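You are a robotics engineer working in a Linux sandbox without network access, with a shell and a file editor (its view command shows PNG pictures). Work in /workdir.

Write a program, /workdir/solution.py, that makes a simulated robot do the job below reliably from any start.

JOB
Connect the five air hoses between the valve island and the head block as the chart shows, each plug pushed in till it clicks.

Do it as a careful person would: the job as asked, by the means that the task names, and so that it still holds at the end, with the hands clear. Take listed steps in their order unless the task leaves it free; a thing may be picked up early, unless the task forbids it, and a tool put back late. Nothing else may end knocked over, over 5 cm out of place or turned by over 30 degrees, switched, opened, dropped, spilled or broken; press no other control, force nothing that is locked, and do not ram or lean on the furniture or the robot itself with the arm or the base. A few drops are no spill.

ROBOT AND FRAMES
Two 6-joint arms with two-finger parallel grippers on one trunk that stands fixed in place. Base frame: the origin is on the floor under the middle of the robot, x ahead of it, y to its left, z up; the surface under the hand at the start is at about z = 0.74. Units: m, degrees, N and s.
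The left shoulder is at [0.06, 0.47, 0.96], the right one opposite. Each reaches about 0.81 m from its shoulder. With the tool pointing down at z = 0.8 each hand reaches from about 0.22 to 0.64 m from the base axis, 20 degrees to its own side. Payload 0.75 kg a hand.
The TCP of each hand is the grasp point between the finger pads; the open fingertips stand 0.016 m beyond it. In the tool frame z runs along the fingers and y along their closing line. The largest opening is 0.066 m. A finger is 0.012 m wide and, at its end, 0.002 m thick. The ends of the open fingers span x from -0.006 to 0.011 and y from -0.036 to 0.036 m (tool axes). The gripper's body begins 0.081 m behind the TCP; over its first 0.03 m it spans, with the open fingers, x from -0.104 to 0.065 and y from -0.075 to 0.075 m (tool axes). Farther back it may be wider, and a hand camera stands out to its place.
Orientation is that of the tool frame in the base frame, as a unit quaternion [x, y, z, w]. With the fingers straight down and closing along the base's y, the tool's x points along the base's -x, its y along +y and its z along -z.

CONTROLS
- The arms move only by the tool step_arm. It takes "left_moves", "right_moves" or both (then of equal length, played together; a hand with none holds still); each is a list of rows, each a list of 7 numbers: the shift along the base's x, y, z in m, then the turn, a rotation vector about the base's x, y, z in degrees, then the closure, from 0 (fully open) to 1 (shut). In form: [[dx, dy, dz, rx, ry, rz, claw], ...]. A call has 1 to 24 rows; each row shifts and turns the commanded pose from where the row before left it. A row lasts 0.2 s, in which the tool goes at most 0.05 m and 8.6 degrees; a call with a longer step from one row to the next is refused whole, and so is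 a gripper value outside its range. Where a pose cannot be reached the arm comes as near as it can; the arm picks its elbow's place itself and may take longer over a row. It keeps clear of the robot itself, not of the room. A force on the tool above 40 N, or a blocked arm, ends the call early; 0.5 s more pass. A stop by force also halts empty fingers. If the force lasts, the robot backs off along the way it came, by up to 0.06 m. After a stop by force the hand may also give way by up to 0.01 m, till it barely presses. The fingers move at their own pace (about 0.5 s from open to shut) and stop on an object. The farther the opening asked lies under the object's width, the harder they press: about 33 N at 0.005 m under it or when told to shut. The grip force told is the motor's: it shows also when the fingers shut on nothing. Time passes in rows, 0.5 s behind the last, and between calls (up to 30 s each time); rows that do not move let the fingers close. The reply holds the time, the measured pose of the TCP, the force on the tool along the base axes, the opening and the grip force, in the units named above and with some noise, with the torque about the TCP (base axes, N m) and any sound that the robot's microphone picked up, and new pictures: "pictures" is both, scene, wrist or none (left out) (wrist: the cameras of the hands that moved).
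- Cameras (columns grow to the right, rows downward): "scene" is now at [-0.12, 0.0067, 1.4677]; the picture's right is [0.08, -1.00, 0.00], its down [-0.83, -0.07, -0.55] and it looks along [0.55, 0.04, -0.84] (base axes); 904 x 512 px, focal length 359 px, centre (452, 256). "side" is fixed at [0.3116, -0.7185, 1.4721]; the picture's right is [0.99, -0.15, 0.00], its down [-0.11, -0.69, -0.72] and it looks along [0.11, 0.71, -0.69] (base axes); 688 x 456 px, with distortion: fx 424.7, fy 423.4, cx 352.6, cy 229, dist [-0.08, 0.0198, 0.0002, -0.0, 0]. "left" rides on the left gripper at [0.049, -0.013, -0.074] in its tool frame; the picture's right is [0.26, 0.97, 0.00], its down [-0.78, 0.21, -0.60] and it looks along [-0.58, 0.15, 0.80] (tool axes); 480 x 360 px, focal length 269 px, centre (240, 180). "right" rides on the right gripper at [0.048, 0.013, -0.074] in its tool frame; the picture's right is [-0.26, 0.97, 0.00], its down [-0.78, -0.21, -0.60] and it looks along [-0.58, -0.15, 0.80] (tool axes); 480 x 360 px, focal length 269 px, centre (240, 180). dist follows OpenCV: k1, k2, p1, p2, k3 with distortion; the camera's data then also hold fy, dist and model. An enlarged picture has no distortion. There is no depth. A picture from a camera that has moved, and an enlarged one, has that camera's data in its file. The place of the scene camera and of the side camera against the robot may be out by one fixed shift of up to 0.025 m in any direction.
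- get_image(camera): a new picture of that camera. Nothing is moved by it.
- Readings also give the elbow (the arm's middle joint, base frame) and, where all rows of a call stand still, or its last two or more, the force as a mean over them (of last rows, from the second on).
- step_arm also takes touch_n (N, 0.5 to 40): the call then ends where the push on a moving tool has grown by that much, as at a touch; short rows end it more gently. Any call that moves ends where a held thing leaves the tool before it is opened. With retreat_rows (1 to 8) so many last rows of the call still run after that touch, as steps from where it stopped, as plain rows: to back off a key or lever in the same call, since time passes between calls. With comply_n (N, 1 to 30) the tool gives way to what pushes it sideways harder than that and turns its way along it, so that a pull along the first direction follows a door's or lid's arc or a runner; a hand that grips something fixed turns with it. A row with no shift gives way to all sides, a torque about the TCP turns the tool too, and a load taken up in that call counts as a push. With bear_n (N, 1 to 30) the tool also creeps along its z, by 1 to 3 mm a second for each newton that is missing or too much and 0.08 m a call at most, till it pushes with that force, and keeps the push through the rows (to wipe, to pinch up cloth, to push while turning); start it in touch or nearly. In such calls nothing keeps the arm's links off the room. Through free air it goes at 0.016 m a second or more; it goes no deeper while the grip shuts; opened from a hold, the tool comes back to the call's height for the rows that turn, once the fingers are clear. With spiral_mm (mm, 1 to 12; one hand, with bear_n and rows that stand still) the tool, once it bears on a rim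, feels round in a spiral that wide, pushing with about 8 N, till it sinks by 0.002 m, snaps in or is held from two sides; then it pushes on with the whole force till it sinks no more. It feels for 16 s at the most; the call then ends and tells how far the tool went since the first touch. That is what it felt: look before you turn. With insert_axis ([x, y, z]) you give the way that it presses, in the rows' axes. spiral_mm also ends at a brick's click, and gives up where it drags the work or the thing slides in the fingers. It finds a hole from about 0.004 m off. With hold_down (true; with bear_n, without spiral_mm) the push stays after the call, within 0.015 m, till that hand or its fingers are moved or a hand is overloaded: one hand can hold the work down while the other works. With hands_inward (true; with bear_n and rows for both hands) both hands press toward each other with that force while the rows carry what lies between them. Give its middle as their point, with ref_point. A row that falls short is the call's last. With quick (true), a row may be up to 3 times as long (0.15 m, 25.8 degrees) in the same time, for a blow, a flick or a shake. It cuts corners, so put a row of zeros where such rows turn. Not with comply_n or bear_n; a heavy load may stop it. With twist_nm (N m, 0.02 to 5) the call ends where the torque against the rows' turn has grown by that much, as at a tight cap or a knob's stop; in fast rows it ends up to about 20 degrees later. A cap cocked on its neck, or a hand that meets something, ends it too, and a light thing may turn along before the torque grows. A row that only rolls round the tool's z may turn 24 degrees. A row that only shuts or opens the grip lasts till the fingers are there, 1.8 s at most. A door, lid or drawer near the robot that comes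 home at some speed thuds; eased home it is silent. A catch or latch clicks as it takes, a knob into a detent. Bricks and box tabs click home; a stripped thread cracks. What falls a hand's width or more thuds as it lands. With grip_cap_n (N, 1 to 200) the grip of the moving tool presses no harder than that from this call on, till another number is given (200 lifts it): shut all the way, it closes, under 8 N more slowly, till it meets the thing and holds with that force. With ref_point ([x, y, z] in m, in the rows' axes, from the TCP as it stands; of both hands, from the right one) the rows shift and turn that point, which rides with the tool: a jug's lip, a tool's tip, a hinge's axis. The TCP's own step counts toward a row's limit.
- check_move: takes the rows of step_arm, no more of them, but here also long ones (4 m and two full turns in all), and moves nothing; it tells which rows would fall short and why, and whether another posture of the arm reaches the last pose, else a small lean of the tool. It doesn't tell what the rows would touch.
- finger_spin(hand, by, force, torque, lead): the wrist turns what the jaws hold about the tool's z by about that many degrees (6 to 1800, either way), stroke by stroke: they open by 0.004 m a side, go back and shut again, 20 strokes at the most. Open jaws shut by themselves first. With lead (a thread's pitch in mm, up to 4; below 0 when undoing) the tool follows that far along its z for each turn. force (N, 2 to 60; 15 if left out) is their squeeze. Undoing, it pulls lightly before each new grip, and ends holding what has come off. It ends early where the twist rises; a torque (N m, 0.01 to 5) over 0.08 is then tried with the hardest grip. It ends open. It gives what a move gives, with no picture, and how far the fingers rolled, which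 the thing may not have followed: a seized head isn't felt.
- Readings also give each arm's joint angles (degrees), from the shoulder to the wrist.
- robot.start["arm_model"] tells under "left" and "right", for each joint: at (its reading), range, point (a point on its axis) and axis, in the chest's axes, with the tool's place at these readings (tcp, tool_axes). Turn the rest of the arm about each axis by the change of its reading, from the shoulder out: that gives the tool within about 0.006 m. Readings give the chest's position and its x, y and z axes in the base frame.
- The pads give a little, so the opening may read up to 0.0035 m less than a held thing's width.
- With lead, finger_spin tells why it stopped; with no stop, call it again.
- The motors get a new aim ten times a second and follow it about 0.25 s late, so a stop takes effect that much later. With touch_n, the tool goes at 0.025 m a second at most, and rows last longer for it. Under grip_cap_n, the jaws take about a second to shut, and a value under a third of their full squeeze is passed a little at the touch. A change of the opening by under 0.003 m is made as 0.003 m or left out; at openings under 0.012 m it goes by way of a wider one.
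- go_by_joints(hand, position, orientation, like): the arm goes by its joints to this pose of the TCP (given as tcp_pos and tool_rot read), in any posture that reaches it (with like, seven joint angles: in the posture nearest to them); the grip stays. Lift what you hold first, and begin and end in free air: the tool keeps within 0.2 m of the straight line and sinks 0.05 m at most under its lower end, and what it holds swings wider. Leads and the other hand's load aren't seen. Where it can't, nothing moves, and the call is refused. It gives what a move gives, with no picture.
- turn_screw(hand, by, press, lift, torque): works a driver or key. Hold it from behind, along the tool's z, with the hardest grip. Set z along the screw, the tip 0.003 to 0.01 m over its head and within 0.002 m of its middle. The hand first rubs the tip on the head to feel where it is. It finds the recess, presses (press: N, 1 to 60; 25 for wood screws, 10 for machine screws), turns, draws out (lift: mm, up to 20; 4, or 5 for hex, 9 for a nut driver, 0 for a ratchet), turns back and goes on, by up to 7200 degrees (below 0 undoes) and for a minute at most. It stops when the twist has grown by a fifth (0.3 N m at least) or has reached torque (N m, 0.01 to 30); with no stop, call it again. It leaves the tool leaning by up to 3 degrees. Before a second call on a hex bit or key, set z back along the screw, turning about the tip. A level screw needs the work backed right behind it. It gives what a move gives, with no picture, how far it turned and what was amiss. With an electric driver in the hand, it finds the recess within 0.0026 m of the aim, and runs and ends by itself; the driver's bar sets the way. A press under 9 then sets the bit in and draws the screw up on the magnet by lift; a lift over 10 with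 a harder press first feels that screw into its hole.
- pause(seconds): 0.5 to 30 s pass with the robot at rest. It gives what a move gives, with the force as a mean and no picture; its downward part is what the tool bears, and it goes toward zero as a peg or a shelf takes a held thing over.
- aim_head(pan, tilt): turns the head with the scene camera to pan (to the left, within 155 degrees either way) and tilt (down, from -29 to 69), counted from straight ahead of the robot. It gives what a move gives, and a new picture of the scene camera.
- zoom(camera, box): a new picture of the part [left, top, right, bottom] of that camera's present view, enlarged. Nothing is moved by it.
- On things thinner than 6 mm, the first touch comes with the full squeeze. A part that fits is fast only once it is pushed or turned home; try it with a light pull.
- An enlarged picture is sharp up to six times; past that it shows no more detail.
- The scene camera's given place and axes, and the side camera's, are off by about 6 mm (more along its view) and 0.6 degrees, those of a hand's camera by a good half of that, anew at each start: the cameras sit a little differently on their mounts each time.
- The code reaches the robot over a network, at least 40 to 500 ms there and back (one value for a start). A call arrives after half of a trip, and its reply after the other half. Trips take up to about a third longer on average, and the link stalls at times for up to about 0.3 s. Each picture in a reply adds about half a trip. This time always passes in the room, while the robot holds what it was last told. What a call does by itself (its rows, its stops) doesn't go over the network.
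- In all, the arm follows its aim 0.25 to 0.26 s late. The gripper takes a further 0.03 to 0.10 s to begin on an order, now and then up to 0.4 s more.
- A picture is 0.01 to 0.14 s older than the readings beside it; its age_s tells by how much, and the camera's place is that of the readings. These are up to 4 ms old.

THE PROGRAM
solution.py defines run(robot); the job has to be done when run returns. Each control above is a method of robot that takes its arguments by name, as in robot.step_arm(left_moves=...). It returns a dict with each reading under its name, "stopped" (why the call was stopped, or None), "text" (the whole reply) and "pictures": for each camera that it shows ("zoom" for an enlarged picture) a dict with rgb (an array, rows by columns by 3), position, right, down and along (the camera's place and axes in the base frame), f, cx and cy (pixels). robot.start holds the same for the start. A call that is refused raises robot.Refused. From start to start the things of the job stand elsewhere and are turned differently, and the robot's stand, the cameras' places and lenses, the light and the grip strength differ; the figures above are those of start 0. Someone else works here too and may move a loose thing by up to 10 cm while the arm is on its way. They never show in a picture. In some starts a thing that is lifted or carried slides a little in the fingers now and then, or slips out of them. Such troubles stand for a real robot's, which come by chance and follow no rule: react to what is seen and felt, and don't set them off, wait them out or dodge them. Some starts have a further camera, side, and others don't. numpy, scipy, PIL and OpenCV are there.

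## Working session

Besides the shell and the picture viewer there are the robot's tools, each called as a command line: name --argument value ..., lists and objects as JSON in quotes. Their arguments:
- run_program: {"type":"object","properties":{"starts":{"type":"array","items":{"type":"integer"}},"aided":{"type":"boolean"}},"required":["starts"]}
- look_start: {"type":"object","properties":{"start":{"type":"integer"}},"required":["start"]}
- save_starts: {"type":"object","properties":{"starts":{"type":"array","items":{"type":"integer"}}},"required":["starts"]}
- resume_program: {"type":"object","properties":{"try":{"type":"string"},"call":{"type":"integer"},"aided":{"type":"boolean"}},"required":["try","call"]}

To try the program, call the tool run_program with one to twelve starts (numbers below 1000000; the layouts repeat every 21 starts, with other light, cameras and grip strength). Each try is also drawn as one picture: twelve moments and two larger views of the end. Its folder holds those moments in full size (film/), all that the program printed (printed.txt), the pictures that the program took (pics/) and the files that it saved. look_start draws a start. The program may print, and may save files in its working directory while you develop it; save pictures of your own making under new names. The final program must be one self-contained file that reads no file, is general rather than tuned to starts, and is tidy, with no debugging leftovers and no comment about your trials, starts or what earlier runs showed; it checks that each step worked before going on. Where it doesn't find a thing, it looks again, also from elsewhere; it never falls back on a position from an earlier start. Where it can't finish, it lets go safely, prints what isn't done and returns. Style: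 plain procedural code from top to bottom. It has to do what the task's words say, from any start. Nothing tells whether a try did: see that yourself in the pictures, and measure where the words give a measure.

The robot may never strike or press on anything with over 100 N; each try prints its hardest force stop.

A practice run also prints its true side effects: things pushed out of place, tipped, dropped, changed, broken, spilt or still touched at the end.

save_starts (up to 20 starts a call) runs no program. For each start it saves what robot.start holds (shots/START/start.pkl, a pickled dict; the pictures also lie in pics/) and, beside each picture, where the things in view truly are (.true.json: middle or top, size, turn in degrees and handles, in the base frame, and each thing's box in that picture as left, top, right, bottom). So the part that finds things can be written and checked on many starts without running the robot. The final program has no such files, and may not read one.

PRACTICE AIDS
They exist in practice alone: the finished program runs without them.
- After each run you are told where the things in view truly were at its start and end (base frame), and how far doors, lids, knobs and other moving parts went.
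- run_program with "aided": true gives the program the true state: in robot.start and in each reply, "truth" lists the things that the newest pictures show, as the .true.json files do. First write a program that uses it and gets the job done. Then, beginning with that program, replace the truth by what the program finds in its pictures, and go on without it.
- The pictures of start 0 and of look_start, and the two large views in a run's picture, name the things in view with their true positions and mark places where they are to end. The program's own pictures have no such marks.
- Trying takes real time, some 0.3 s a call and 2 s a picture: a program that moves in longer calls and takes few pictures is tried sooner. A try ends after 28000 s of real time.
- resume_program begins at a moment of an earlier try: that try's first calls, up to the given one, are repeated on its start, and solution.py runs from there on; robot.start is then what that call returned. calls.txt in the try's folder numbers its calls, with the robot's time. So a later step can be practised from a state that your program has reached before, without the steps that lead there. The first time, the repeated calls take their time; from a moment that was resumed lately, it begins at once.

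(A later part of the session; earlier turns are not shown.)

```bash
cd /workdir; cat src/a_head* src/b_geom* src/f_arm*
```

```text
"""Connect the five air hoses between the valve island and the head block as the chart shows.

The scene camera finds the ports, reads the chart and finds the loose plugs. The hand cameras
measure plugs and ports by fitting edge models to their pictures. Each plug is levelled in front
of its port, led in along the port's axis and pushed until it clicks.
"""
import itertools

import cv2
import numpy as np
from scipy.linalg import block_diag
from scipy.optimize import least_squares, linear_sum_assignment
from scipy.spatial.transform import Rotation

X, Y, Z = np.eye(3)
DEGREE = np.pi / 180

# The room and the parts (m). A plug's frame has x toward its tip, a port's has x into the block.
TABLE = 0.74
TABLE_MIDDLE, TABLE_HALF_SIZE = np.array([0.39, 0.0, 0.7469]), (0.22, 0.52)
PORT_HEIGHT = 0.040
PORT_PITCH = 0.042
FACE_HALF_WIDTH, FACE_TOP = 0.107, 0.036
BLOCK_TOPS = {"valve": 0.065, "head": 0.055}
RING_RADII = (0.00793, 0.0052)
PLUG_RADIUS = 0.0075
PLUG_REST = 0.0069
BODY_REAR, BODY_MIDDLE, BODY_FRONT, PLUG_TIP = -0.014, -0.002, 0.010, 0.022
HOSE_LENGTH, HOSE_REACH = 0.47, 0.56
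PLUG_WIDTHS = (0.008, 0.014)

# The table behind the blocks' faces and well to the right of them, as boxes about the head block's middle port.
OFF_LIMITS = (((0.05, -1, -0.1), (1, 1, -0.025)), ((-0.045, -1, -0.1), (1, -0.215, -0.025)))

# Colours as a share of the table's brightness in red, green and blue.
TINTS = {
    "red": (0.99, 0.37, 0.41),
    "blue": (0.31, 0.54, 1.10),
    "yellow": (1.14, 0.97, 0.25),
    "green": (0.31, 0.75, 0.55),
}
COLOURS = (*TINTS, "black")
RING_COLOURS = {"valve": "blue", "head": "yellow"}
FAINTEST_RING, FAINTEST_PLUG, FAINTEST_OUTLINE = 0.03, 0.4, 0.9

# The robot: the joints that move, their friction as a dead band, and their stiffness (N m per rad).
JOINTS = [0, 1, 3, 4, 5, 6]
PLAY = np.radians([0.25, 0.66, 0.40, 0.14, 0.11, 0.28])
STIFFNESS = np.array([60.0, 265.0, 227.0, 60.0, 140.0, 11.0])
MOST_SAG = np.radians([2.0, 3.0, 5.5, 3.0, 5.0, 3.0])
STRAIGHTEST_ELBOW, STRAIGHTEST_WRIST = 24 * DEGREE, 4 * DEGREE
LONGEST_LEAD = 0.068
BASE_PLATE = {"middle": np.zeros(3), "frame": np.eye(3), "box": np.array([[-0.3, -0.6, 0.6], [0.18, 0.6, 0.833]]),
              "margin": 0.010}
WIDE_OPEN, PLUG_OPEN, HOSE_OPEN = 0.066, 0.024, 0.018
FINGER_MIDDLE = 0.0037
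CAMERA_AXES = ("right", "down", "along")

# The gripper's outline as it stands open round a plug: z, least and greatest x, and greatest y in the tool's frame.
GRIPPER_LEVELS = np.array([(0.016, -0.001, 0.009, 0.015), (0.004, -0.0045, 0.012, 0.0185), (-0.008, -0.008, 0.015, 0.022),
                           (-0.018, -0.011, 0.020, 0.028), (-0.027, -0.014, 0.025, 0.033), (-0.045, -0.020, 0.035, 0.045),
                           (-0.081, -0.035, 0.035, 0.075), (-0.11, -0.035, 0.035, 0.075)])

# The hand leans back by this much over a plug, so that it clears the block.
GRASP_TILT = 22 * DEGREE

# A round is one try at one end; ten are needed if nothing goes wrong.
MOST_ROUNDS = 50


# ---------------------------------------------------------------- geometry

def unit(vector):
    return vector / np.maximum(np.linalg.norm(vector, axis=-1, keepdims=True), 1e-12)


def turn(vector):
    return Rotation.from_rotvec(vector).as_matrix()


def turn_vector(matrix):
    return Rotation.from_matrix(matrix).as_rotvec()


def heading(yaw):
    return np.array([np.cos(yaw), np.sin(yaw), 0.0])


def bearing(vector):
    return np.arctan2(vector[1], vector[0])


def project(pic, points):
    local = (np.asarray(points) - pic["position"]) @ np.array([pic["right"], pic["down"], pic["along"]]).T
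    return pic["f"] * local[..., :2] / np.maximum(local[..., 2:], 1e-3) + [pic["cx"], pic["cy"]]


def sight(pic, points):
    return unit(points - pic["position"])


def box_round(pic, points, margin=0.0):
    """The part of a picture that holds these points, for the zoom."""
    pixels = project(pic, np.reshape(points, (-1, 3)))
    size = np.array(pic["rgb"].shape[1::-1])
    low = np.clip(pixels.min(axis=0) - margin, 0, size - 40)
    high = np.clip(pixels.max(axis=0) + margin, low + 40, size)
    return [*low.tolist(), *high.tolist()]


def corners(low, high):
    return np.stack(np.meshgrid(*zip(low, high)), axis=-1).reshape(-1, 3)


def frame_along(axis, side):
    """The frame with this x axis whose y axis is nearest to side."""
    up = unit(np.cross(axis, side))
    return np.column_stack([unit(axis), np.cross(up, unit(axis)), up])


def level_frame(yaw):
    return turn(yaw * Z)


def hand_rotation(yaw=0.0, tilt=0.0, lean=0.0):
    """Fingers down, then tipped toward the heading yaw by tilt and to its left by lean."""
    return turn(yaw * Z) @ turn(lean * X) @ turn((np.pi - tilt) * Y)


def distance(a, b):
    return float(np.linalg.norm(a - b))


def clearance(points, solid):
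    """The least distance of some points from a solid, less its margin; below zero inside it."""
    local = (points - solid["middle"]) @ solid["frame"]
    beyond = np.maximum(solid["box"][0] - local, local - solid["box"][1])
    return (np.linalg.norm(np.maximum(beyond, 0), axis=-1) + np.minimum(beyond.max(axis=-1), 0)).min() - solid["margin"]


def ramp(value, zero, one):
    return np.clip((value - zero) / (one - zero), 0, 1)


# ---------------------------------------------------------------- the arms

def make_arm(start, side):
    """An arm's kinematics and state. Its command is kept as joint angles, the aim."""
    model = start["arm_model"][side]
    chest, axes = np.array(start["chest position"]), np.array(start["chest axes"])
    arm = {
        "side": side,
        "sign": 1 if side == "left" else -1,
        "at": np.radians(model["at"])[JOINTS],
        "limits": np.radians(model["range"])[JOINTS],
        "points": chest + np.array(model["point"])[JOINTS] @ axes,
        "axes": unit(np.array(model["axis"])[JOINTS] @ axes),
        "tcp": chest + np.array(model["tcp"]) @ axes,
        "tool": Rotation.from_matrix((np.array(model["tool_axes"]) @ axes).T).as_matrix(),
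        "sag": np.zeros(6),
        "slack": np.zeros(6),
        "opening": WIDE_OPEN,
        "table": TABLE,
        "clicked": False,
    }
    arm["limits"][[2, 4], 0] = STRAIGHTEST_ELBOW, STRAIGHTEST_WRIST
    read_arm(arm, start)
    arm["aim"] = arm["q"]
    pic = start["pictures"][side]
    arm["camera"] = {**pic, "position": (pic["position"] - arm["p"]) @ arm["R"],
                     **{axis: pic[axis] @ arm["R"] for axis in CAMERA_AXES}}
    return arm


def forward(arm, q):
    """The TCP's place and rotation at these joint angles, and the Jacobian."""
    rotation, shift, axes, points = np.eye(3), np.zeros(3), [], []
    for axis, point, joint in zip(arm["axes"], arm["points"], turn(arm["axes"] * (q - arm["at"])[:, None])):
        axes.append(rotation @ axis)
        points.append(rotation @ point + shift)
        rotation = rotation @ joint
        shift = points[-1] - rotation @ point
    p = rotation @ arm["tcp"] + shift
    return p, rotation @ arm["tool"], np.hstack([np.cross(axes, p - np.array(points)), axes]).T


def inverse(arm, p, R, q):
    """The joint angles that come nearest to a pose, in the posture of q."""
    for _ in range(30):
        at, rotation, jacobian = forward(arm, q)
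        miss = np.r_[p - at, turn_vector(R @ rotation.T)]
        step = np.linalg.solve(jacobian.T @ jacobian + 1e-6 * np.eye(6), jacobian.T @ miss)
        q = np.clip(q + step / max(1.0, abs(step).max() / 0.3), *arm["limits"].T)
        if abs(step).max() < 1e-5:
            break
    return q


def joint_reserve(arm, p, R):
    """By what angle the joints stay off their limits at a pose; the elbow needs more than the others."""
    q = inverse(arm, p, R, arm["at"])
    at, rotation, _ = forward(arm, q)
    if distance(at, p) > 0.001 or distance(rotation, R) > 0.01:
        return -1.0
    return (np.minimum(q - arm["limits"][:, 0], arm["limits"][:, 1] - q) / (1, 1, 3, 1, 1, 1)).min()


def within_reach(arm, p, R):
    return joint_reserve(arm, p, R) > 6 * DEGREE


def read_arm(arm, reply):
    side = arm["side"]
    arm["p"] = np.array(reply[side + "_tcp_pos"])
    arm["R"] = Rotation.from_quat(reply[side + "_tool_rot"]).as_matrix()
    arm["q"] = inverse(arm, arm["p"], arm["R"], np.radians(reply[side + "_joint angles"])[JOINTS])
    arm["clicked"] |= any(sound in reply.get("text", "") for sound in ("snap", "click"))
    arm["width"] = reply[side + "_gripper_width"]


def drive(robot, arm, aims):
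    """Lead the arm's command through these joint angles; False if it was stopped."""
    claw = 1 - arm["opening"] / WIDE_OPEN
    poses = [forward(arm, aim) for aim in (arm["aim"], *aims)]
    rows = []
    for before, after in zip(poses, poses[1:]):
        step = np.r_[after[0] - before[0], np.degrees(turn_vector(after[1] @ before[1].T))]
        parts = int(max(np.linalg.norm(step[:3]) / 0.049, np.linalg.norm(step[3:]) / 8.4)) + 1
        rows += [[*(step / parts).tolist(), claw]] * parts
    rows.append([0.0] * 6 + [claw])
    for first in range(0, len(rows), 24):
        reply = robot.step_arm(**{arm["side"] + "_moves": rows[first:first + 24]}, pictures="none")
        read_arm(arm, reply)
        if reply["stopped"]:
            DEBUG("say", "STOP", reply["stopped"][:150], arm["p"])
            arm["aim"], arm["slack"] = arm["q"], np.zeros(6)
            return False
    arm["aim"] = aims[-1]
    return True


def move(robot, arm, p, R, pace=0.035, free=True):
    """Take the TCP straight to a pose, allowing for the joints' sag and friction; False if it didn't get there.

    By how much it misses the pose tells the sag, unless the hand is not free.
    """
    if joint_reserve(arm, p, R) < 0:
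        DEBUG("say", "FAR", arm["side"], p, np.degrees(bearing(-R[:, 0])))
        return False
    first = arm["aim"] - arm["sag"] - arm["slack"]
    last = inverse(arm, p, R, arm["at"])
    first_p, first_R, _ = forward(arm, first)
    swing = np.linalg.norm(turn_vector(R @ first_R.T))
    count = int(max(distance(p, first_p) / pace, swing / (6.5 * DEGREE), abs(last - first).max() / (12 * DEGREE))) + 1
    q, aims = first, []
    for share in np.r_[np.arange(1, count), count - 0.3, count] / count:
        between = first + share * (last - first)
        step = inverse(arm, first_p + share * (p - first_p), forward(arm, between)[1], between) - q
        q = q + step
        arm["slack"] = arm["slack"] + ramp(abs(step), 0, 0.04 * DEGREE) * (np.sign(step) * PLAY - arm["slack"])
        aims.append(np.clip(q + arm["sag"] + arm["slack"], *arm["limits"].T))
    if not drive(robot, arm, aims):
        return False
    DEBUG("move", side=arm["side"], p=p, R=R, got=(arm["p"], arm["R"]), shift=p - first_p, miss=arm["q"] - q, sag=arm["sag"], free=free)
    if free:
        gains = np.repeat((1.0, 1.0) if distance(p, first_p) > 0.03 else (0.6, 0.3), 3)
        jacobian = forward(arm, q)[2]
        change = np.linalg.lstsq(jacobian, gains * (jacobian @ (q - arm["q"])), rcond=0.01)[0]
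        arm["sag"] = np.clip(arm["sag"] + change, -MOST_SAG, MOST_SAG)
    return True


def feel_way(robot, arm, start, end, R, step, give):
    """Go along a line in small steps; stop where something holds the hand back by more than give."""
    for goal in np.linspace(start, end, int(distance(start, end) / step) + 2)[1:]:
        if not move(robot, arm, goal, R, pace=step, free=False) or (goal - arm["p"]) @ unit(end - start) > give:
            return


def set_grip(robot, arm, opening):
    arm["opening"] = opening
    drive(robot, arm, [arm["aim"]])


def holds_plug(arm):
    return arm["opening"] == 0 and arm["width"] > PLUG_WIDTHS[0]


def travel(robot, arm, p, R, height=TABLE + 0.13):
    """Go to a pose by way of a height that clears the blocks and the hoses."""
    rise = height - arm["p"][2]
    if rise > 0.01 and not move(robot, arm, arm["p"] + rise * Z, arm["R"]):
        return False
    if height - p[2] > 0.01 and not move(robot, arm, np.r_[p[:2], height], R):
        return False
    return move(robot, arm, p, R)


def park(robot, arm):
    """Take the hand out of the scene camera's view of the work."""
    rest = np.array([0.33, 0.47 * arm["sign"], 1.0])
    for _ in range(3):
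        if distance(arm["p"], rest) < 0.05 or travel(robot, arm, rest, hand_rotation()):
            return


def calibrate_camera(robot, arm):
    """Correct the hand camera's place by where it sees the open fingers."""
    set_grip(robot, arm, WIDE_OPEN)
    pic = {**arm["camera"], "rgb": robot.get_image(camera=arm["side"])["pictures"][arm["side"]]["rgb"]}
    error, _, score = fit_outline(pic, finger_outline, np.zeros(3), np.eye(3), 0.004 * np.eye(3), np.zeros((1, 3)), 0.003)
    DEBUG("say", "mount", arm["side"], error * 1000, score)
    arm["camera"]["position"] = arm["camera"]["position"] - error


def hand_look(robot, arm, points=None):
    """A picture of the hand camera, enlarged about these points if any are given."""
    camera = arm["camera"]
    pose = {"position": arm["p"] + arm["R"] @ camera["position"], **{axis: arm["R"] @ camera[axis] for axis in CAMERA_AXES}}
    if points is None:
        pic = robot.get_image(camera=arm["side"])["pictures"][arm["side"]]
    else:
        pic = robot.zoom(camera=arm["side"], box=box_round({**camera, **pose}, points))["pictures"]["zoom"]
    return {**pic, **pose}
```

```bash
cd /workdir; cat src/i_insert* src/j_run*
```

```text
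# ---------------------------------------------------------------- pushing a plug home

def tip_offset(port, held):
    """From the TCP to the plug's tip, when the plug is square to its port."""
    return port["frame"] @ (held["centre"] @ held["frame"] + PLUG_TIP * X)


def port_pose(port, held, gap, offset=np.zeros(3)):
    """The TCP's pose with the plug square to its port and its tip so far before it."""
    return port["place"] + port["frame"] @ (offset - gap * X) - tip_offset(port, held), port["seen"] @ held["frame"].T


def tip_in_port(arm, port, held):
    """The place of the plug's tip in its port's frame."""
    tip = arm["R"] @ (held["centre"] + PLUG_TIP * held["frame"][:, 0])
    return (arm["p"] + tip - as_seen(arm, port)) @ port["seen"]


def measure_at_port(robot, arm, port, held):
    """Measure the held plug and its port's ring in one picture; how the plug is held, or None."""
    ring = as_seen(arm, port) + corners((0, -0.014, -0.014), (0, 0.014, 0.014))
    pic = hand_look(robot, arm, np.vstack([held_corners(arm, held), ring]))
    measure_port(arm, pic, port, 0.008, 0.3 * DEGREE)
    return fit_held_plug(arm, pic, held, 1.12)


def line_up(robot, arm, port, held):
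    """Bring the plug square and close before its port; how it is held, or None if that is no longer fit."""
    for _ in range(4):
        for gap, pace in ((0.052, 0.015), (0.028, 0.005), (0.016, 0.005)):
            move(robot, arm, *port_pose(port, held, gap), pace=pace)
            held = measure_at_port(robot, arm, port, held) if holds_plug(arm) else None
            if held is None or not well_held(arm, held):
                return None
        askew = np.linalg.norm(turn_vector(port_pose(port, held, 0)[1] @ arm["R"].T))
        DEBUG("say", " lined", tip_in_port(arm, port, held) * 1000, np.degrees(askew))
        if np.linalg.norm(tip_in_port(arm, port, held)[1:]) < 0.003 and askew < 3 * DEGREE:
            return held
    return None


def press(robot, arm, port, held, offset, lead, force):
    """Push the plug along its port's axis with about this force, through the joints' springiness; False if stopped."""
    depth = tip_in_port(arm, port, held)[0] + 0.001 * np.sign(force)
    q = inverse(arm, *port_pose(port, held, -depth, offset), arm["q"])
    for slant in np.arange(0, 0.8, 0.05):
        push = force * unit(port["frame"][:, 0] - slant * arm["sign"] * Y) * np.hypot(1, slant)
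        torques = forward(arm, q)[2].T @ np.r_[push, np.cross(tip_offset(port, held), push)]
        aim = np.clip(q + lead + torques / STIFFNESS, *arm["limits"].T)
        if distance(forward(arm, aim)[0], arm["p"]) < LONGEST_LEAD:
            break
    through = drive(robot, arm, [(arm["aim"] + aim) / 2, aim])
    DEBUG("press", force, tip_in_port(arm, port, held) * 1000, arm)
    return through


def push_home(robot, arm, port, held, offset):
    """Lead the lined-up plug into its port and push harder and harder until it clicks; how deep its tip went."""
    for gap in (0.011, 0.007, 0.004, 0.0015, -0.001, -0.004):
        move(robot, arm, *port_pose(port, held, gap, offset), pace=0.003, free=gap > 0.001)
        DEBUG("say", " step", tip_in_port(arm, port, held) * 1000)
    lead, arm["clicked"] = arm["sag"] + arm["slack"], False
    for force in (2, 4, 7, 10, 13, 16, 19, 22, 25, 28):
        through = press(robot, arm, port, held, offset, lead, force)
        depth = tip_in_port(arm, port, held)[0]
        if arm["clicked"] or not through or not holds_plug(arm) or force >= 7 and depth < 0.003:
            break
    press(robot, arm, port, held, offset, arm["sag"], 0)
    return depth


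def plug_in(robot, arm, port, held):
    """Carry the lifted plug to its port, push it home and let go; False if it has to be taken afresh."""
    held = fit_held_plug(arm, hand_look(robot, arm, held_corners(arm, held)), held, 1.0) if holds_plug(arm) else None
    if held is None or not well_held(arm, held) or not travel(robot, arm, *port_pose(port, held, 0.065)):
        return False
    for offset in 0.0012 * np.array([0 * Z, 0 * Z, Z, -Z, Y, -Y]):
        lined_up = line_up(robot, arm, port, held)
        if lined_up is None:
            break
        held = lined_up
        depth = push_home(robot, arm, port, held, offset)
        if arm["clicked"]:
            set_grip(robot, arm, PLUG_OPEN)
            move(robot, arm, arm["p"] - 0.04 * arm["R"][:, 2], arm["R"], pace=0.012)
            return True
        move(robot, arm, *port_pose(port, held, 0.015, offset), pace=0.005, free=False)
        if depth > 0.009:
            break
    move(robot, arm, *port_pose(port, held, 0.05), pace=0.015)
    return False


# ---------------------------------------------------------------- the job

def harm(site, end, ends):
    """How many other loose plugs the hose of this end will lie over once it is connected."""
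    return sum(covering(site, end["colour"], end["block"], other["centre"])
               for other in ends if other["colour"] != end["colour"])


def cramped(site, end):
    """From 0 to 1, how surely a plug lies where plugs seated over it would shut it in."""
    aside = min(abs(end["centre"][1] - block["middle"][1]) for block in site["blocks"].values())
    return ramp(before_faces(site, end["centre"]), 0.075, 0.055) * ramp(aside, 0.14, 0.12)


def end_cost(site, end, ends):
    """How bad it is to take this end next. No hose shall come to lie over a loose plug or push it out of sight."""
    port = site["hoses"][end["colour"]][end["block"]]
    urgency = cramped(site, end) * ramp(end["score"], 0.5, 0.7)
    cost = port["tries"] + failures_at(site, end) + 1.5 * len(free_blocks(site, end["colour"]))
    cost += 10 * harm(site, end, ends) * (1 - urgency) - 12 * urgency - 3 * threat(site, end["colour"], end["centre"])
    cost += 5 * before_faces(site, end["centre"]) - 5 * ramp(end["centre"][0], 0.28, 0.24) + 0.3 * (end["block"] == "head")
    cost += 3 * ramp(clutter_at(site["plan"], end, 16), 0, 0.1) + 5 * ramp(end["score"], 0.7, FAINTEST_PLUG)
    for other in ends:
        if other["colour"] == end["colour"] and other is not end:
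            cost += 2 * ramp(distance(port["place"], other["centre"]), 0.42, 0.6) + harm(site, other, ends)
    return cost


def connect_end(robot, site, end, ends):
    """Pick a plug up and plug it in.

    It is laid down in the open instead if it isn't held as its port needs it, or was only taken to get it off the blocks.
    """
    own, port = site["arms"][end["block"]], site["hoses"][end["colour"]][end["block"]]
    arm = next((arm for arm in (own, *site["arms"].values()) if choose_grasp(arm, site, end)), own)
    too_early = cramped(site, end) > 0.3 and harm(site, end, ends) > 0.5
    port["tries"] += 1
    lifted = pick_up(robot, arm, site, end)
    if lifted is None:
        site["failures"].append(end)
    else:
        held, fit = lifted
        port["clicked"] = fit and arm is own and not too_early and plug_in(robot, arm, port, held)
        if not port["clicked"]:
            lay_down(robot, arm, site, end, held)
    DEBUG("done" if lifted and port["clicked"] else "say", end["colour"], end["block"], port["tries"])
    park(robot, arm)


def stir_up(robot, site):
    """Pull at the far part of a hose whose loose end is nowhere to be seen."""
    colour, block = site["random"].choice(open_ends(site))
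    start = next(port["place"] for other, port in site["hoses"][colour].items() if other != block)
    places = [hold["centre"] for hold in find_holds(site["plan"], colour)]
    if places:
        drag_hose(robot, site, colour, max(places, key=lambda place: distance(place, start) * site["random"].uniform(0.7, 1)))
    site["failures"] = []


def connect_hoses(robot, site):
    look_at_table(robot, site)
    for _ in range(MOST_ROUNDS):
        if not open_ends(site):
            return
        DEBUG("site", site=site)
        ends = find_ends(robot, site)
        DEBUG("say", "ends", *["%s/%s %.3f,%.3f s%.2f c%.1f |" % (end["colour"], end["block"][0], *end["centre"][:2], end["score"], end_cost(site, end, ends)) for end in ends])
        end = min(ends, key=lambda end: end_cost(site, end, ends), default=None)
        if end is None:
            stir_up(robot, site)
        elif failures_at(site, end) % 2:
            drag_hose(robot, site, end["colour"], end["centre"])
            site["failures"].append(end)
        else:
            connect_end(robot, site, end, ends)
        look_at_table(robot, site)


def survey(robot, site):
    """Read the chart and measure all ports; False if that fails."""
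    chart = survey_scene(robot, site)
    DEBUG("say", chart)
    if chart is None:
        return False
    for block, arm in site["arms"].items():
        site["blocks"][block] = survey_block(robot, arm, site, block) or survey_block(robot, arm, site, block)
        park(robot, arm)
        if site["blocks"][block] is None:
            return False
    shifts = [site["blocks"][block]["middle"] - row.mean(axis=0) for block, row in site["rows"].items()]
    site["scene_shift"] = np.mean(shifts, axis=0) * (1, 1, 0)
    site["hoses"] = {colour: {block: site["blocks"][block]["ports"][index] for block, index in ports.items()}
                     for colour, ports in chart.items()}
    DEBUG("site", site=site)
    return True


def run(robot):
    arms = {"valve": make_arm(robot.start, "left"), "head": make_arm(robot.start, "right")}
    site = {"arms": arms, "blocks": {}, "scene_shift": np.zeros(3), "failures": [], "random": np.random.default_rng(0)}
    for arm in arms.values():
        calibrate_camera(robot, arm)
        park(robot, arm)
    if not survey(robot, site):
        print("Not done: the chart or the ports could not be made out, so no hose is connected.")
        return
    try:
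        connect_hoses(robot, site)
    except robot.Refused as refusal:
        print(f"The robot refused a call: {refusal}")
        for arm in arms.values():
            set_grip(robot, arm, PLUG_OPEN)
            park(robot, arm)
    undone = [f"the {colour} hose at the {block} block" for colour, block in open_ends(site)]
    print("Not connected: " + ", ".join(undone) + "." if undone else "All five hoses are connected.")
```

```bash
cd /workdir; cat src/g_site* src/h_pick*
```

```text
# ---------------------------------------------------------------- surveying the work

def scene_look(robot, site, low, high):
    """An enlarged scene picture of this part of the room."""
    pic = robot.zoom(camera="scene", box=box_round(site["view"], corners(low, high)))["pictures"]["zoom"]
    return {**pic, "position": pic["position"] + site["scene_shift"]}


def survey_scene(robot, site):
    """Find both rows of ports and read the chart; the chart's plan, or None."""
    for pan, tilt in ((0, 50), (0, 42), (8, 46), (-8, 46)):
        site["view"] = robot.aim_head(pan=pan, tilt=tilt)["pictures"]["scene"]
        pic = scene_look(robot, site, (0.48, -0.34, TABLE), (0.62, 0.34, TABLE + 0.08))
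        middle = np.array([0.55, 0.0, TABLE + PORT_HEIGHT])
        rows = {block: find_port_row(pic, colour, middle, X, (0.36, 0.08)) for block, colour in RING_COLOURS.items()}
        if min(score for _, score in rows.values()) < FAINTEST_RING:
            continue
        site["rows"] = {block: row for block, (row, _) in rows.items()}
        labels = {block: port_labels(pic, row, block == "valve") for block, row in site["rows"].items()}
        middle = np.mean(list(site["rows"].values()), axis=(0, 1))
        plan = read_chart(scene_look(robot, site, middle + (0.08, -0.29, -0.04), middle + (0.21, 0.29, 0.27)), labels)
        if plan:
            site["view"] = robot.aim_head(pan=0, tilt=55)["pictures"]["scene"]
            return plan
    return None


def row_in_space(pic, row):
    """The middle and the frame of a row of ports, from the lines of sight to them and their pitch."""
    rays = sight(pic, row)
    across = np.eye(3) - rays[:, :, None] * rays[:, None, :]
    system = np.concatenate([across, np.arange(2, -3, -1)[:, None, None] * across], axis=2).reshape(-1, 6)
    middle, step = np.linalg.svd(system)[2][-1].reshape(2, 3)
    scale = PORT_PITCH / np.linalg.norm(step) * np.sign(middle @ rays[2])
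    return pic["position"] + scale * middle, frame_along(np.cross(scale * step, Z), scale * step)


def find_face(robot, arm, colour, middle, frame):
    """Where the middle of a row of ports is for this arm, and how the face's frame appears by its readings."""
    for back, tilt in ((0.10, 30), (0.10, 24), (0.08, 30), (0.13, 30)):
        travel(robot, arm, middle + frame @ (-back, 0, 0.125), frame @ hand_rotation(-0.15 * arm["sign"], tilt * DEGREE))
        pic = hand_look(robot, arm, middle + corners((0, -0.14, -0.06), (0, 0.14, 0.06)))
        row, clear = find_port_row(pic, colour, middle, -Z, (0.16, 0.08))
        if clear < FAINTEST_RING:
            continue
        place, seen, share = fit_rings(pic, colour, *row_in_space(pic, row), PORT_PITCH * np.arange(-2, 3), 5 * DEGREE)
        DEBUG("say", "face", arm["side"], round(clear, 2), round(share, 2), place, np.degrees(turn_vector(frame @ seen.T)))
        if share > 0.3:
            return arm["p"] + frame @ seen.T @ (place - arm["p"]), seen
    return None


def as_seen(arm, port):
    """Where the hand camera, by the arm's readings, will see a port."""
    return arm["p"] + port["seen"] @ port["frame"].T @ (port["place"] - arm["p"])


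def measure_port(arm, pic, port, reach, doubt):
    """Correct a port's place and seen frame by its ring in a hand picture; False if the ring isn't clear."""
    expected = as_seen(arm, port)
    ring, clear = find_ring(pic, port["colour"], expected, port["seen"], reach)
    ring, seen, share = fit_rings(pic, port["colour"], ring, port["seen"], [0.0], doubt)
    DEBUG("say", " ring", round(clear, 2), round(share, 2), (ring - expected) * 1000, np.degrees(turn_vector(port["frame"] @ seen.T)))
    if share < 0.5:
        return False
    port["seen"] = seen
    port["place"] = arm["p"] + port["frame"] @ seen.T @ (ring - arm["p"])
    return True


def port_roll(arm, place, frame):
    """The turn about a port's axis, toward the arm's shoulder, that brings the port well within reach."""
    for angle in (0, 8, 16, 23):
        roll = turn(-arm["sign"] * angle * DEGREE * X)
        if joint_reserve(arm, place, frame @ roll @ hand_rotation(tilt=GRASP_TILT)) > 8 * DEGREE:
            break
    return roll


def survey_block(robot, arm, site, block):
    """Measure each port of a block from the pose in which the hand will bring its plug.

    A port's frame is its true one; seen is that frame as it appears by the arm's readings, which are askew.
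    """
    row = site["rows"][block]
    frame = frame_along(np.cross(row[0] - row[-1], Z), Y)
    face = find_face(robot, arm, RING_COLOURS[block], row.mean(axis=0), frame)
    if face is None:
        return None
    place, seen = face[0] + 2 * PORT_PITCH * frame[:, 1], face[1]
    ports = []
    for _ in range(5):
        roll = port_roll(arm, place, frame)
        port = {"place": place, "frame": frame @ roll, "seen": seen @ roll, "colour": RING_COLOURS[block],
                "clicked": False, "connected": False, "tries": 0}
        for back in (0.06, 0.052, 0.07):
            move(robot, arm, place + port["frame"] @ (-back, 0, 0.015), port["seen"] @ hand_rotation(tilt=GRASP_TILT))
            pic = hand_look(robot, arm, as_seen(arm, port) + corners((0, -0.028, -0.028), (0, 0.028, 0.028)))
            if measure_port(arm, pic, port, 0.019, 3 * DEGREE):
                break
        else:
            return None
        ports.append(port)
        place, seen = port["place"] - PORT_PITCH * frame[:, 1], port["seen"] @ roll.T
    middle = np.mean([port["place"] for port in ports], axis=0)
    arm["table"] = middle[2] - PORT_HEIGHT
    box = np.array([[0.0, -FACE_HALF_WIDTH, -0.1], [0.1, FACE_HALF_WIDTH, BLOCK_TOPS[block]]])
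    return {"ports": ports, "middle": middle, "frame": frame, "box": box, "margin": 0.004}


def seated_plugs(site):
    box = np.array([[-0.04, -0.009, -0.009], [0.0, 0.009, 0.009]])
    return [{"middle": port["place"], "frame": port["frame"], "box": box, "margin": 0.003}
            for block in site["blocks"].values() for port in block["ports"] if port["connected"]]


def off_limits(site):
    """The parts of the table that hold the chart and other people's things."""
    return [{**site["blocks"]["head"], "box": np.array(box), "margin": 0.0} for box in OFF_LIMITS]


def solids(site):
    """What the hands have to keep off."""
    return [*site["blocks"].values(), BASE_PLATE, *off_limits(site), *seated_plugs(site)]


def before_faces(site, point):
    """How far a point lies in front of the blocks' faces."""
    return min(block["middle"][0] for block in site["blocks"].values()) - point[..., 0]


def free_blocks(site, colour):
    return [block for block, port in site["hoses"][colour].items() if not port["connected"]]


def open_ends(site):
    return [(colour, block) for colour in COLOURS for block in free_blocks(site, colour)]


def anchors(site, colour):
    return [port["place"] for port in site["hoses"][colour].values() if port["connected"]]


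def covering(site, colour, block, points):
    """From 0 to 1, how surely this end's hose will lie over each of some points once it is connected."""
    ports = site["hoses"][colour]
    place, outward = ports[block]["place"], -site["blocks"][block]["frame"][:, 0]
    across = np.mean([port["place"] for port in ports.values()], axis=0) - place
    depth = np.sqrt(max(2 * (HOSE_LENGTH / np.pi) ** 2 - across @ across, 0.005))
    angles = np.linspace(0, np.pi / 2, 25)[:, None]
    bow = place + (1 - np.cos(angles)) * across + (0.024 + depth * np.sin(angles)) * outward
    return ramp(np.linalg.norm((bow - points[..., None, :])[..., :2], axis=-1).min(axis=-1), 0.055, 0.025)


def threat(site, colour, points):
    """From 0 to 1, how surely a hose of another colour will come to lie over each of some points."""
    covers = [covering(site, other, block, points) for other, block in open_ends(site) if other != colour]
    return np.max(covers, axis=0, initial=0.0)


# ---------------------------------------------------------------- finding the loose ends

def look_at_table(robot, site):
    """Map the hoses, and check that each plug which has clicked still hides its port's ring."""
    pic = scene_look(robot, site, (0.19, -0.48, TABLE), (0.58, 0.45, TABLE))
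    for block in site["blocks"].values():
        rings = [find_ring(pic, port["colour"], port["place"], block["frame"], 0.01)[1] for port in block["ports"]]
        bare = block.setdefault("bare_ring", np.median(rings))
        for port, ring in zip(block["ports"], rings):
            port["connected"] = port["clicked"] and ring < 0.65 * bare
    site["plan"] = hose_map(pic, TABLE_MIDDLE, TABLE_HALF_SIZE, solids(site))


def fingertips(arm):
    inner = arm["width"] / 2 - 0.001
    boxes = [np.sort([[-0.009, side * inner, -0.01], [0.010, side * (inner + 0.012), 0.017]], axis=0) for side in (1, -1)]
    return [{"middle": arm["p"], "frame": arm["R"], "box": box} for box in boxes]


def hand_map(robot, arm, site, middle, reach):
    """A picture of the hand camera, and the plan of the table round middle that it gives."""
    pic = hand_look(robot, arm)
    return pic, hose_map(pic, middle, (reach + 0.05, reach + 0.05), off_limits(site) + seated_plugs(site) + fingertips(arm))


def failures_at(site, plug):
    """How often this find could not be taken where it lies."""
    return sum(other["colour"] == plug["colour"] and distance(other["centre"], plug["centre"]) < 0.025
               for other in site["failures"])


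def sort_out(site, colour, finds):
    """Of some finds, the one or two that can be the loose ends of this hose, each with the block that it goes to."""
    free = free_blocks(site, colour)
    plugs = [plug for plug in finds if plug["colour"] == colour and failures_at(site, plug) < 7 * plug["score"] - 1.5
             and all(distance(plug["centre"], anchor) < HOSE_REACH for anchor in anchors(site, colour))]
    sets = [[plug] for plug in plugs]
    if len(free) == 2:
        sets += [pair for pair in itertools.combinations(plugs, 2)
                 if 0.04 < distance(pair[0]["centre"], pair[1]["centre"]) < HOSE_REACH + 0.03]
    best = max(sets, key=lambda ends: sum(plug["score"] - FAINTEST_PLUG for plug in ends), default=[])
    if len(best) == 1:
        free = [min(free, key=lambda block: distance(site["blocks"][block]["middle"], best[0]["centre"]))]
    return [{**plug, "block": block} for plug, block in zip(sorted(best, key=lambda plug: -plug["centre"][1]), free)]


def loose_ends(site, finds):
    return [end for colour in COLOURS for end in sort_out(site, colour, finds)]


def search_by_hand(robot, site, block, finds, stations):
    """Add what this block's hand sees from some stations (x, y, tilt) to the finds, as long as it misses an end."""
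    arm = site["arms"][block]
    for x, y, tilt in stations:
        seen = [(end["colour"], end["block"]) for end in loose_ends(site, finds) if end["score"] > 0.6]
        missing = [colour for colour in COLOURS if block in free_blocks(site, colour) and (colour, block) not in seen]
        if not missing:
            break
        middle = np.array([x, y * arm["sign"], arm["table"] + PLUG_REST])
        if travel(robot, arm, middle + 0.16 * Z, hand_rotation(tilt=tilt * DEGREE)):
            plan = hand_map(robot, arm, site, middle, 0.13)[1]
            finds += [plug for colour in missing for plug in find_plugs(plan, colour)
                      if min(clearance(plug["centre"][None], solid) for solid in solids(site)) > -0.02]
    park(robot, arm)


def find_ends(robot, site):
    """The loose ends. The hands look for missing ones, first by the base plate, whose edge hides a strip of the table."""
    finds = [plug for colour in COLOURS if free_blocks(site, colour) for plug in find_plugs(site["plan"], colour)]
    for stations in (((0.28, 0.24, -22), (0.28, 0.38, -22), (0.28, 0.08, -22)), ((0.42, 0.33, -10), (0.42, 0.12, -10))):
        for block in site["arms"]:
            search_by_hand(robot, site, block, finds, stations)
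        if loose_ends(site, finds):
            break
    return loose_ends(site, finds)


# ---------------------------------------------------------------- picking a plug up

def gripper_hull():
    """Points on the outside of the gripper, in the tool's frame."""
    body = [(x, y, z) for z, front, rear, half in GRIPPER_LEVELS for x in (front, rear) for y in np.linspace(-half, half, 5)]
    camera = corners((0.05, -0.025, -0.09), (0.07, 0.025, -0.062))
    return np.vstack([body, camera, corners((-0.104, -0.03, -0.11), (-0.07, 0.03, -0.081))])


def grasp_pose(plug, grasp, back=0.0):
    """The TCP's pose for a grasp (twist, tilt, lean) with the fingertips just on the table, or so far back from it."""
    relative = hand_rotation(*grasp)
    tips = corners((-0.0048, -0.0095, 0), (0.0048, 0.0095, 0))
    beyond = (PLUG_REST + (tips @ relative[2]).min()) / -relative[2, 2]
    pinch = np.array([FINGER_MIDDLE, 0.0, 0.016 - beyond + back])
    R = plug["frame"] @ relative
    return plug["centre"] - 0.001 * plug["frame"][:, 0] - R @ pinch, R


def grasp_room(site, plug, grasp):
    """How much room the gripper has to spare at a grasp."""
    p, R = grasp_pose(plug, grasp)
    hull = p + gripper_hull() @ R.T
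    return min(clearance(hull, solid) for solid in solids(site))


def grasp_in_reach(arm, plug, grasp):
    return all(within_reach(arm, *grasp_pose(plug, grasp, back)) for back in (0.0, 0.1))


def fit_for_port(grasp):
    twist, tilt, lean = grasp
    return abs(twist) < np.pi / 2 and tilt == GRASP_TILT and abs(lean) < 13 * DEGREE


def choose_grasp(arm, site, plug):
    """The plainest grasp that the arm can reach and that has room, or None."""
    twists = np.radians([0, 10, -10, 20, -20, 180, 168, -168])
    leans = np.radians([0, 6, -6, 12, -12, 18, -18, 24, -24, 32, -32])
    options = []
    for grasp in itertools.product(twists, (GRASP_TILT, 10 * DEGREE, 0.0), leans):
        twist, tilt, lean = grasp
        cost = abs(np.sin(twist)) / 0.15 + abs(lean) / 0.15 + 2 * (np.cos(twist) < 0)
        cost += 0 if fit_for_port(grasp) else 4 + 2 * tilt
        room = grasp_room(site, plug, grasp)
        if room > -0.005:
            options.append((cost - 1000 * min(room, 0), grasp))
    return next((grasp for _, grasp in sorted(options) if grasp_in_reach(arm, plug, grasp)), None)


def fit_lying_plug(pic, plug, across, deep):
    """A lying plug as its outline shows it, or None. Its roll is taken as small, since closing fingers turn it."""
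    turns = plug["frame"].T * np.array([[3], [3], [5]]) * DEGREE
    shifts = view_shifts(pic, plug["centre"], across, deep)
    fits = [fit_outline(pic, plug_outline, plug["centre"], turn(yaw * DEGREE * Z) @ plug["frame"], shifts, turns, across)
            for yaw in (0, 10, -10)]
    centre, frame, score = max(fits, key=lambda fit: fit[2])
    DEBUG("plug", pic=pic, centre=centre, frame=frame)
    DEBUG("say", " lying", round(score, 2), centre, (centre - plug["centre"]) * 1000, np.degrees(turn_vector(frame @ level_frame(bearing(frame[:, 0])).T)))
    side = np.r_[frame[:2, 1], np.clip(frame[2, 1], -0.09, 0.09)]
    return {**plug, "centre": centre, "frame": frame_along(frame[:, 0], side)} if score > FAINTEST_OUTLINE else None


def spot_plug(robot, arm, site, plug, reach):
    """The plug that the hand camera sees nearest to where it is expected; None if it is missing or under a hose."""
    pic, plan = hand_map(robot, arm, site, plug["centre"], reach)
    finds = [find for find in find_plugs(plan, plug["colour"]) if distance(find["centre"], plug["centre"]) < reach]
    for find in sorted(finds, key=lambda find: 3 * distance(find["centre"], plug["centre"]) - find["score"])[:2]:
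        fitted = fit_lying_plug(pic, find, 0.002, 0.008)
        if fitted:
            DEBUG("say", " cover", round(clutter_at(plan, find, 3), 2))
            return {**fitted, "crowded": clutter_at(plan, find, 12) > 0.03} if clutter_at(plan, find, 3) < 0.1 else None
    return None


def close_in(robot, arm, site, plug):
    """Bring the open fingers down round a plug, looking again on the way; the plug and the grasp, or None.

    They stay above a hose that lies close beside the plug, so that it isn't taken along.
    """
    set_grip(robot, arm, PLUG_OPEN)
    for _ in range(4):
        grasp = choose_grasp(arm, site, plug)
        DEBUG("say", "grasp", arm["side"], plug["colour"], plug["centre"], round(np.degrees(bearing(plug["frame"][:, 0]))), grasp and np.degrees(grasp), grasp and grasp_room(site, plug, grasp))
        if grasp is None or not travel(robot, arm, *grasp_pose(plug, grasp, 0.10)):
            return None
        expected, plug = plug, spot_plug(robot, arm, site, plug, 0.13)
        if plug is None:
            return None
        if distance(plug["centre"], expected["centre"]) > 0.035 or plug["frame"][:, 0] @ expected["frame"][:, 0] < 0.95:
            continue
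        move(robot, arm, *grasp_pose(plug, grasp, 0.045))
        plug = spot_plug(robot, arm, site, plug, 0.02)
        if plug is None:
            return None
        room = min(grasp_room(site, expected, grasp), 0)
        if grasp_room(site, plug, grasp) < room - 0.005 and choose_grasp(arm, site, plug) != grasp:
            continue
        move(robot, arm, *grasp_pose(plug, grasp, 0.018), pace=0.01)
        pic = hand_look(robot, arm, plug["centre"] + corners([-0.02] * 3, [0.02] * 3))
        plug = fit_lying_plug(pic, plug, 0.0025, 0.003)
        if plug is None or not move(robot, arm, *grasp_pose(plug, grasp, 0.007), pace=0.005):
            return None
        move(robot, arm, *grasp_pose(plug, grasp, 0.005 if plug["crowded"] else -0.0005), pace=0.004, free=False)
        return plug, grasp
    return None


def pick_up(robot, arm, site, end):
    """Take a plug and lift it; how it lies in the tool's frame and whether the grasp suits its port, or None."""
    found = close_in(robot, arm, site, end)
    if found is None:
        return None
    plug, grasp = found
    set_grip(robot, arm, 0.0)
    DEBUG("say", " closed", arm["width"])
    if arm["width"] > PLUG_WIDTHS[1]:
        # A hose that lies beside the plug is caught as well: grip above it.
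        set_grip(robot, arm, PLUG_OPEN)
        move(robot, arm, arm["p"] + 0.0045 * Z, arm["R"], pace=0.003, free=False)
        set_grip(robot, arm, 0.0)
        DEBUG("say", " closed", arm["width"])
    if not PLUG_WIDTHS[0] < arm["width"] < PLUG_WIDTHS[1]:
        set_grip(robot, arm, PLUG_OPEN)
        return None
    axis = hand_rotation(0, *grasp[1:])[0] * np.sign(np.cos(grasp[0]))
    held = {"centre": (plug["centre"] - arm["p"]) @ arm["R"] * (1, 0, 1), "frame": frame_along(axis, Y)}
    outward = max(0.07 - before_faces(site, arm["p"]), 0)
    if outward > 0.01:
        move(robot, arm, arm["p"] + 0.015 * Z - outward * X, arm["R"], pace=0.008)
    move(robot, arm, arm["p"] + 0.05 * Z, arm["R"], pace=0.015)
    return held, fit_for_port(grasp)


def held_corners(arm, held):
    box = corners((-0.024, -0.012, -0.011), (0.024, 0.012, 0.011))
    return arm["p"] + (held["centre"] + box @ held["frame"].T) @ arm["R"].T


def held_tilt(held):
    return np.arcsin(held["frame"][2, 0])


def fit_held_plug(arm, pic, held, loyalty):
    """How the plug lies in the tool's frame now, or None. It counts as moved where a fit is clearer by this factor."""
    R = arm["R"]
    place, frame = arm["p"] + R @ held["centre"], R @ held["frame"]
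    shifts, turns = R.T * np.array([[0.002], [0.0005], [0.002]]), R.T * np.array([[1.5], [5], [1.5]]) * DEGREE
    fits = [(place, frame, loyalty * outline_score(pic, plug_outline, place, frame))]
    fits += [fit_outline(pic, plug_outline, place, turn(tilt * DEGREE * R[:, 1]) @ frame, shifts, turns, first_gap)
             for tilt, first_gap in ((0, 0.0005), (0, 0.002), (-7, 0.0015), (7, 0.0015))]
    place, frame, score = max(fits, key=lambda fit: fit[2])
    held = {"centre": (place - arm["p"]) @ R, "frame": frame_along(frame[:, 0] @ R, Y)}
    DEBUG("plug", pic=pic, centre=place, frame=frame)
    DEBUG("say", " held", round(score, 2), held["centre"] * 1000, np.degrees([held_tilt(held), held["frame"][1, 0]]), arm["width"], np.array([fit[2] for fit in fits]))
    return held if score > FAINTEST_OUTLINE else None


def well_held(arm, held):
    """Whether the plug alone is between the fingers, deep enough and at an angle fit for its port."""
    along = (FINGER_MIDDLE - held["centre"][0]) / held["frame"][0, 0]
    depth = held["centre"][2] + along * held["frame"][2, 0]
    return (PLUG_WIDTHS[0] < arm["width"] < PLUG_WIDTHS[1] and 16 * DEGREE < held_tilt(held) < 36 * DEGREE
            and -0.009 < along < 0.003 and depth < 0.0148)


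# ---------------------------------------------------------------- bringing a plug into the open

def free_spots(site, arm, colour, plug_place, shift):
    """Places for the hand, the best first, to which it can draw a plug by about this shift so that it lies in the open."""
    points = site["plan"]["points"][::12, ::12].reshape(-1, 3)
    clutter = cv2.GaussianBlur(other_hoses(site["plan"], colour), (0, 0), 12)[::12, ::12].ravel()
    way, lead = (points - plug_place) * (1, 1, 0), distance(plug_place[:2], arm["p"][:2])
    spots = (points + lead * unit(way)) * (1, 1, 0) + arm["table"] * Z
    cost = 4 * clutter + 0.12 * threat(site, colour, points) + abs(np.linalg.norm(way, axis=1) - shift)
    cost += 0.3 * np.linalg.norm(spots - arm["p"], axis=1) + 3 * np.maximum(0.085 - before_faces(site, points), 0)
    valve, head = (site["blocks"][block]["middle"] for block in RING_COLOURS)
    allowed = (spots[:, 0] > 0.27) & (before_faces(site, spots) > 0.085) & (way @ (arm["p"] - plug_place) >= 0)
    allowed &= (spots[:, 1] < valve[1] + 0.17) & (spots[:, 1] > head[1] - 0.22)
    for anchor in anchors(site, colour):
        allowed &= np.linalg.norm(spots - anchor, axis=1) < max(HOSE_LENGTH - 0.04 - lead, distance(arm["p"], anchor))
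    return spots[allowed][np.argsort(cost[allowed])]


def lay_down(robot, arm, site, end, held):
    """Lay the plug in the hand level on a free spot where its own arm can take it well, and let go."""
    taker = site["arms"][end["block"]]
    flipped = held["frame"][0, 0] > 0
    tilt = np.clip(held_tilt(held) * (-1 if flipped else 1), 0, 35 * DEGREE)
    rest = max(0.019, (hand_rotation(0, tilt) @ -held["centre"])[2] + PLUG_RADIUS + 0.002)
    spots = free_spots(site, arm, end["colour"], arm["p"], 0.0) if holds_plug(arm) else []
    for spot, yaw in itertools.product(spots, taker["sign"] * np.radians([65, 35])):
        p, R = spot + rest * Z, hand_rotation(yaw + flipped * np.pi, tilt)
        laid = {"centre": spot + 0.01 * heading(yaw), "frame": level_frame(yaw)}
        if within_reach(arm, p, R) and grasp_in_reach(taker, laid, (0, GRASP_TILT, 0)):
            DEBUG("say", " lay down", p, np.degrees(bearing(-R[:, 0])))
            if travel(robot, arm, p + 0.03 * Z, R, TABLE + 0.10):
                move(robot, arm, p, R, pace=0.008, free=False)
            break
    set_grip(robot, arm, PLUG_OPEN)


def choose_hold(site, colour, place):
    """An arm, a place on the hose, the nearer this one the better, and a grasp by which it can be taken; or None."""
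    options = []
    for hold in find_holds(site["plan"], colour):
        if all(distance(hold["centre"], anchor) > 0.12 for anchor in anchors(site, colour)):
            cost = distance(hold["centre"], place) + 0.6 * hold["clutter"] + site["random"].uniform(0, 0.05)
            cost += 0.05 * failures_at(site, hold)
            options += [(cost + 0.15 * abs(lean), hold, (twist, 0.0, lean))
                        for twist in (0.0, np.pi) for lean in np.radians([0, 10, -10, 20, -20])]
    for _, hold, grasp in sorted(options, key=lambda option: option[0]):
        for arm in sorted(site["arms"].values(), key=lambda arm: -arm["sign"] * hold["centre"][1]):
            if grasp_room(site, hold, grasp) > 0.003 and grasp_in_reach(arm, hold, grasp):
                return arm, hold, grasp
    return None


def pinch_hose(robot, arm, site, hold, grasp):
    """Look at a hose from close by, set the fingertips on the table round it and shut them; False if it isn't held."""
    set_grip(robot, arm, HOSE_OPEN)
    if not travel(robot, arm, *grasp_pose(hold, grasp, 0.05)):
        return False
    plan = hand_map(robot, arm, site, hold["centre"], 0.03)[1]
    seen = [other for other in find_holds(plan, hold["colour"]) if distance(other["centre"], hold["centre"]) < 0.03
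            and abs(other["frame"][:, 0] @ hold["frame"][:, 0]) > 0.8]
    if not seen:
        return False
    best = min(seen, key=lambda other: distance(other["centre"], hold["centre"]) + 0.2 * other["clutter"])
    hold = {**hold, "centre": np.r_[best["centre"][:2], arm["table"] + PLUG_REST]}
    (above, R), (below, _) = (grasp_pose(hold, grasp, back) for back in (0.011, -0.006))
    if move(robot, arm, above, R, pace=0.01):
        feel_way(robot, arm, above, below, R, 0.002, 0.003)
        set_grip(robot, arm, 0.0)
    DEBUG("say", " closed", arm["width"], arm["p"][2])
    return arm["opening"] == 0 and arm["width"] > 0.001


def drag_hose(robot, site, colour, place):
    """Pull a plug that is at this place but can't be taken into the open, by its hose, as far as that gives."""
    choice = choose_hold(site, colour, place)
    DEBUG("say", "DRAG", colour, place, choice and (choice[0]["side"], choice[1]["centre"]))
    if choice is None:
        return
    arm, hold, grasp = choice
    if pinch_hose(robot, arm, site, hold, grasp):
        lifted, R = arm["p"] + 0.04 * Z, arm["R"]
        spots = (np.r_[spot[:2], lifted[2]] for spot in free_spots(site, arm, colour, place, 0.09))
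        spot = next((spot for spot in spots if within_reach(arm, spot, R)), lifted)
        DEBUG("say", " lay down", spot)
        move(robot, arm, lifted, R, pace=0.01, free=False)
        feel_way(robot, arm, lifted, spot, R, 0.012, 0.011)
        DEBUG("say", " pulled", arm["p"], arm["width"])
        move(robot, arm, arm["p"] - 0.025 * Z, R, pace=0.01, free=False)
    else:
        site["failures"].append(hold)
    set_grip(robot, arm, PLUG_OPEN)
    park(robot, arm)
```

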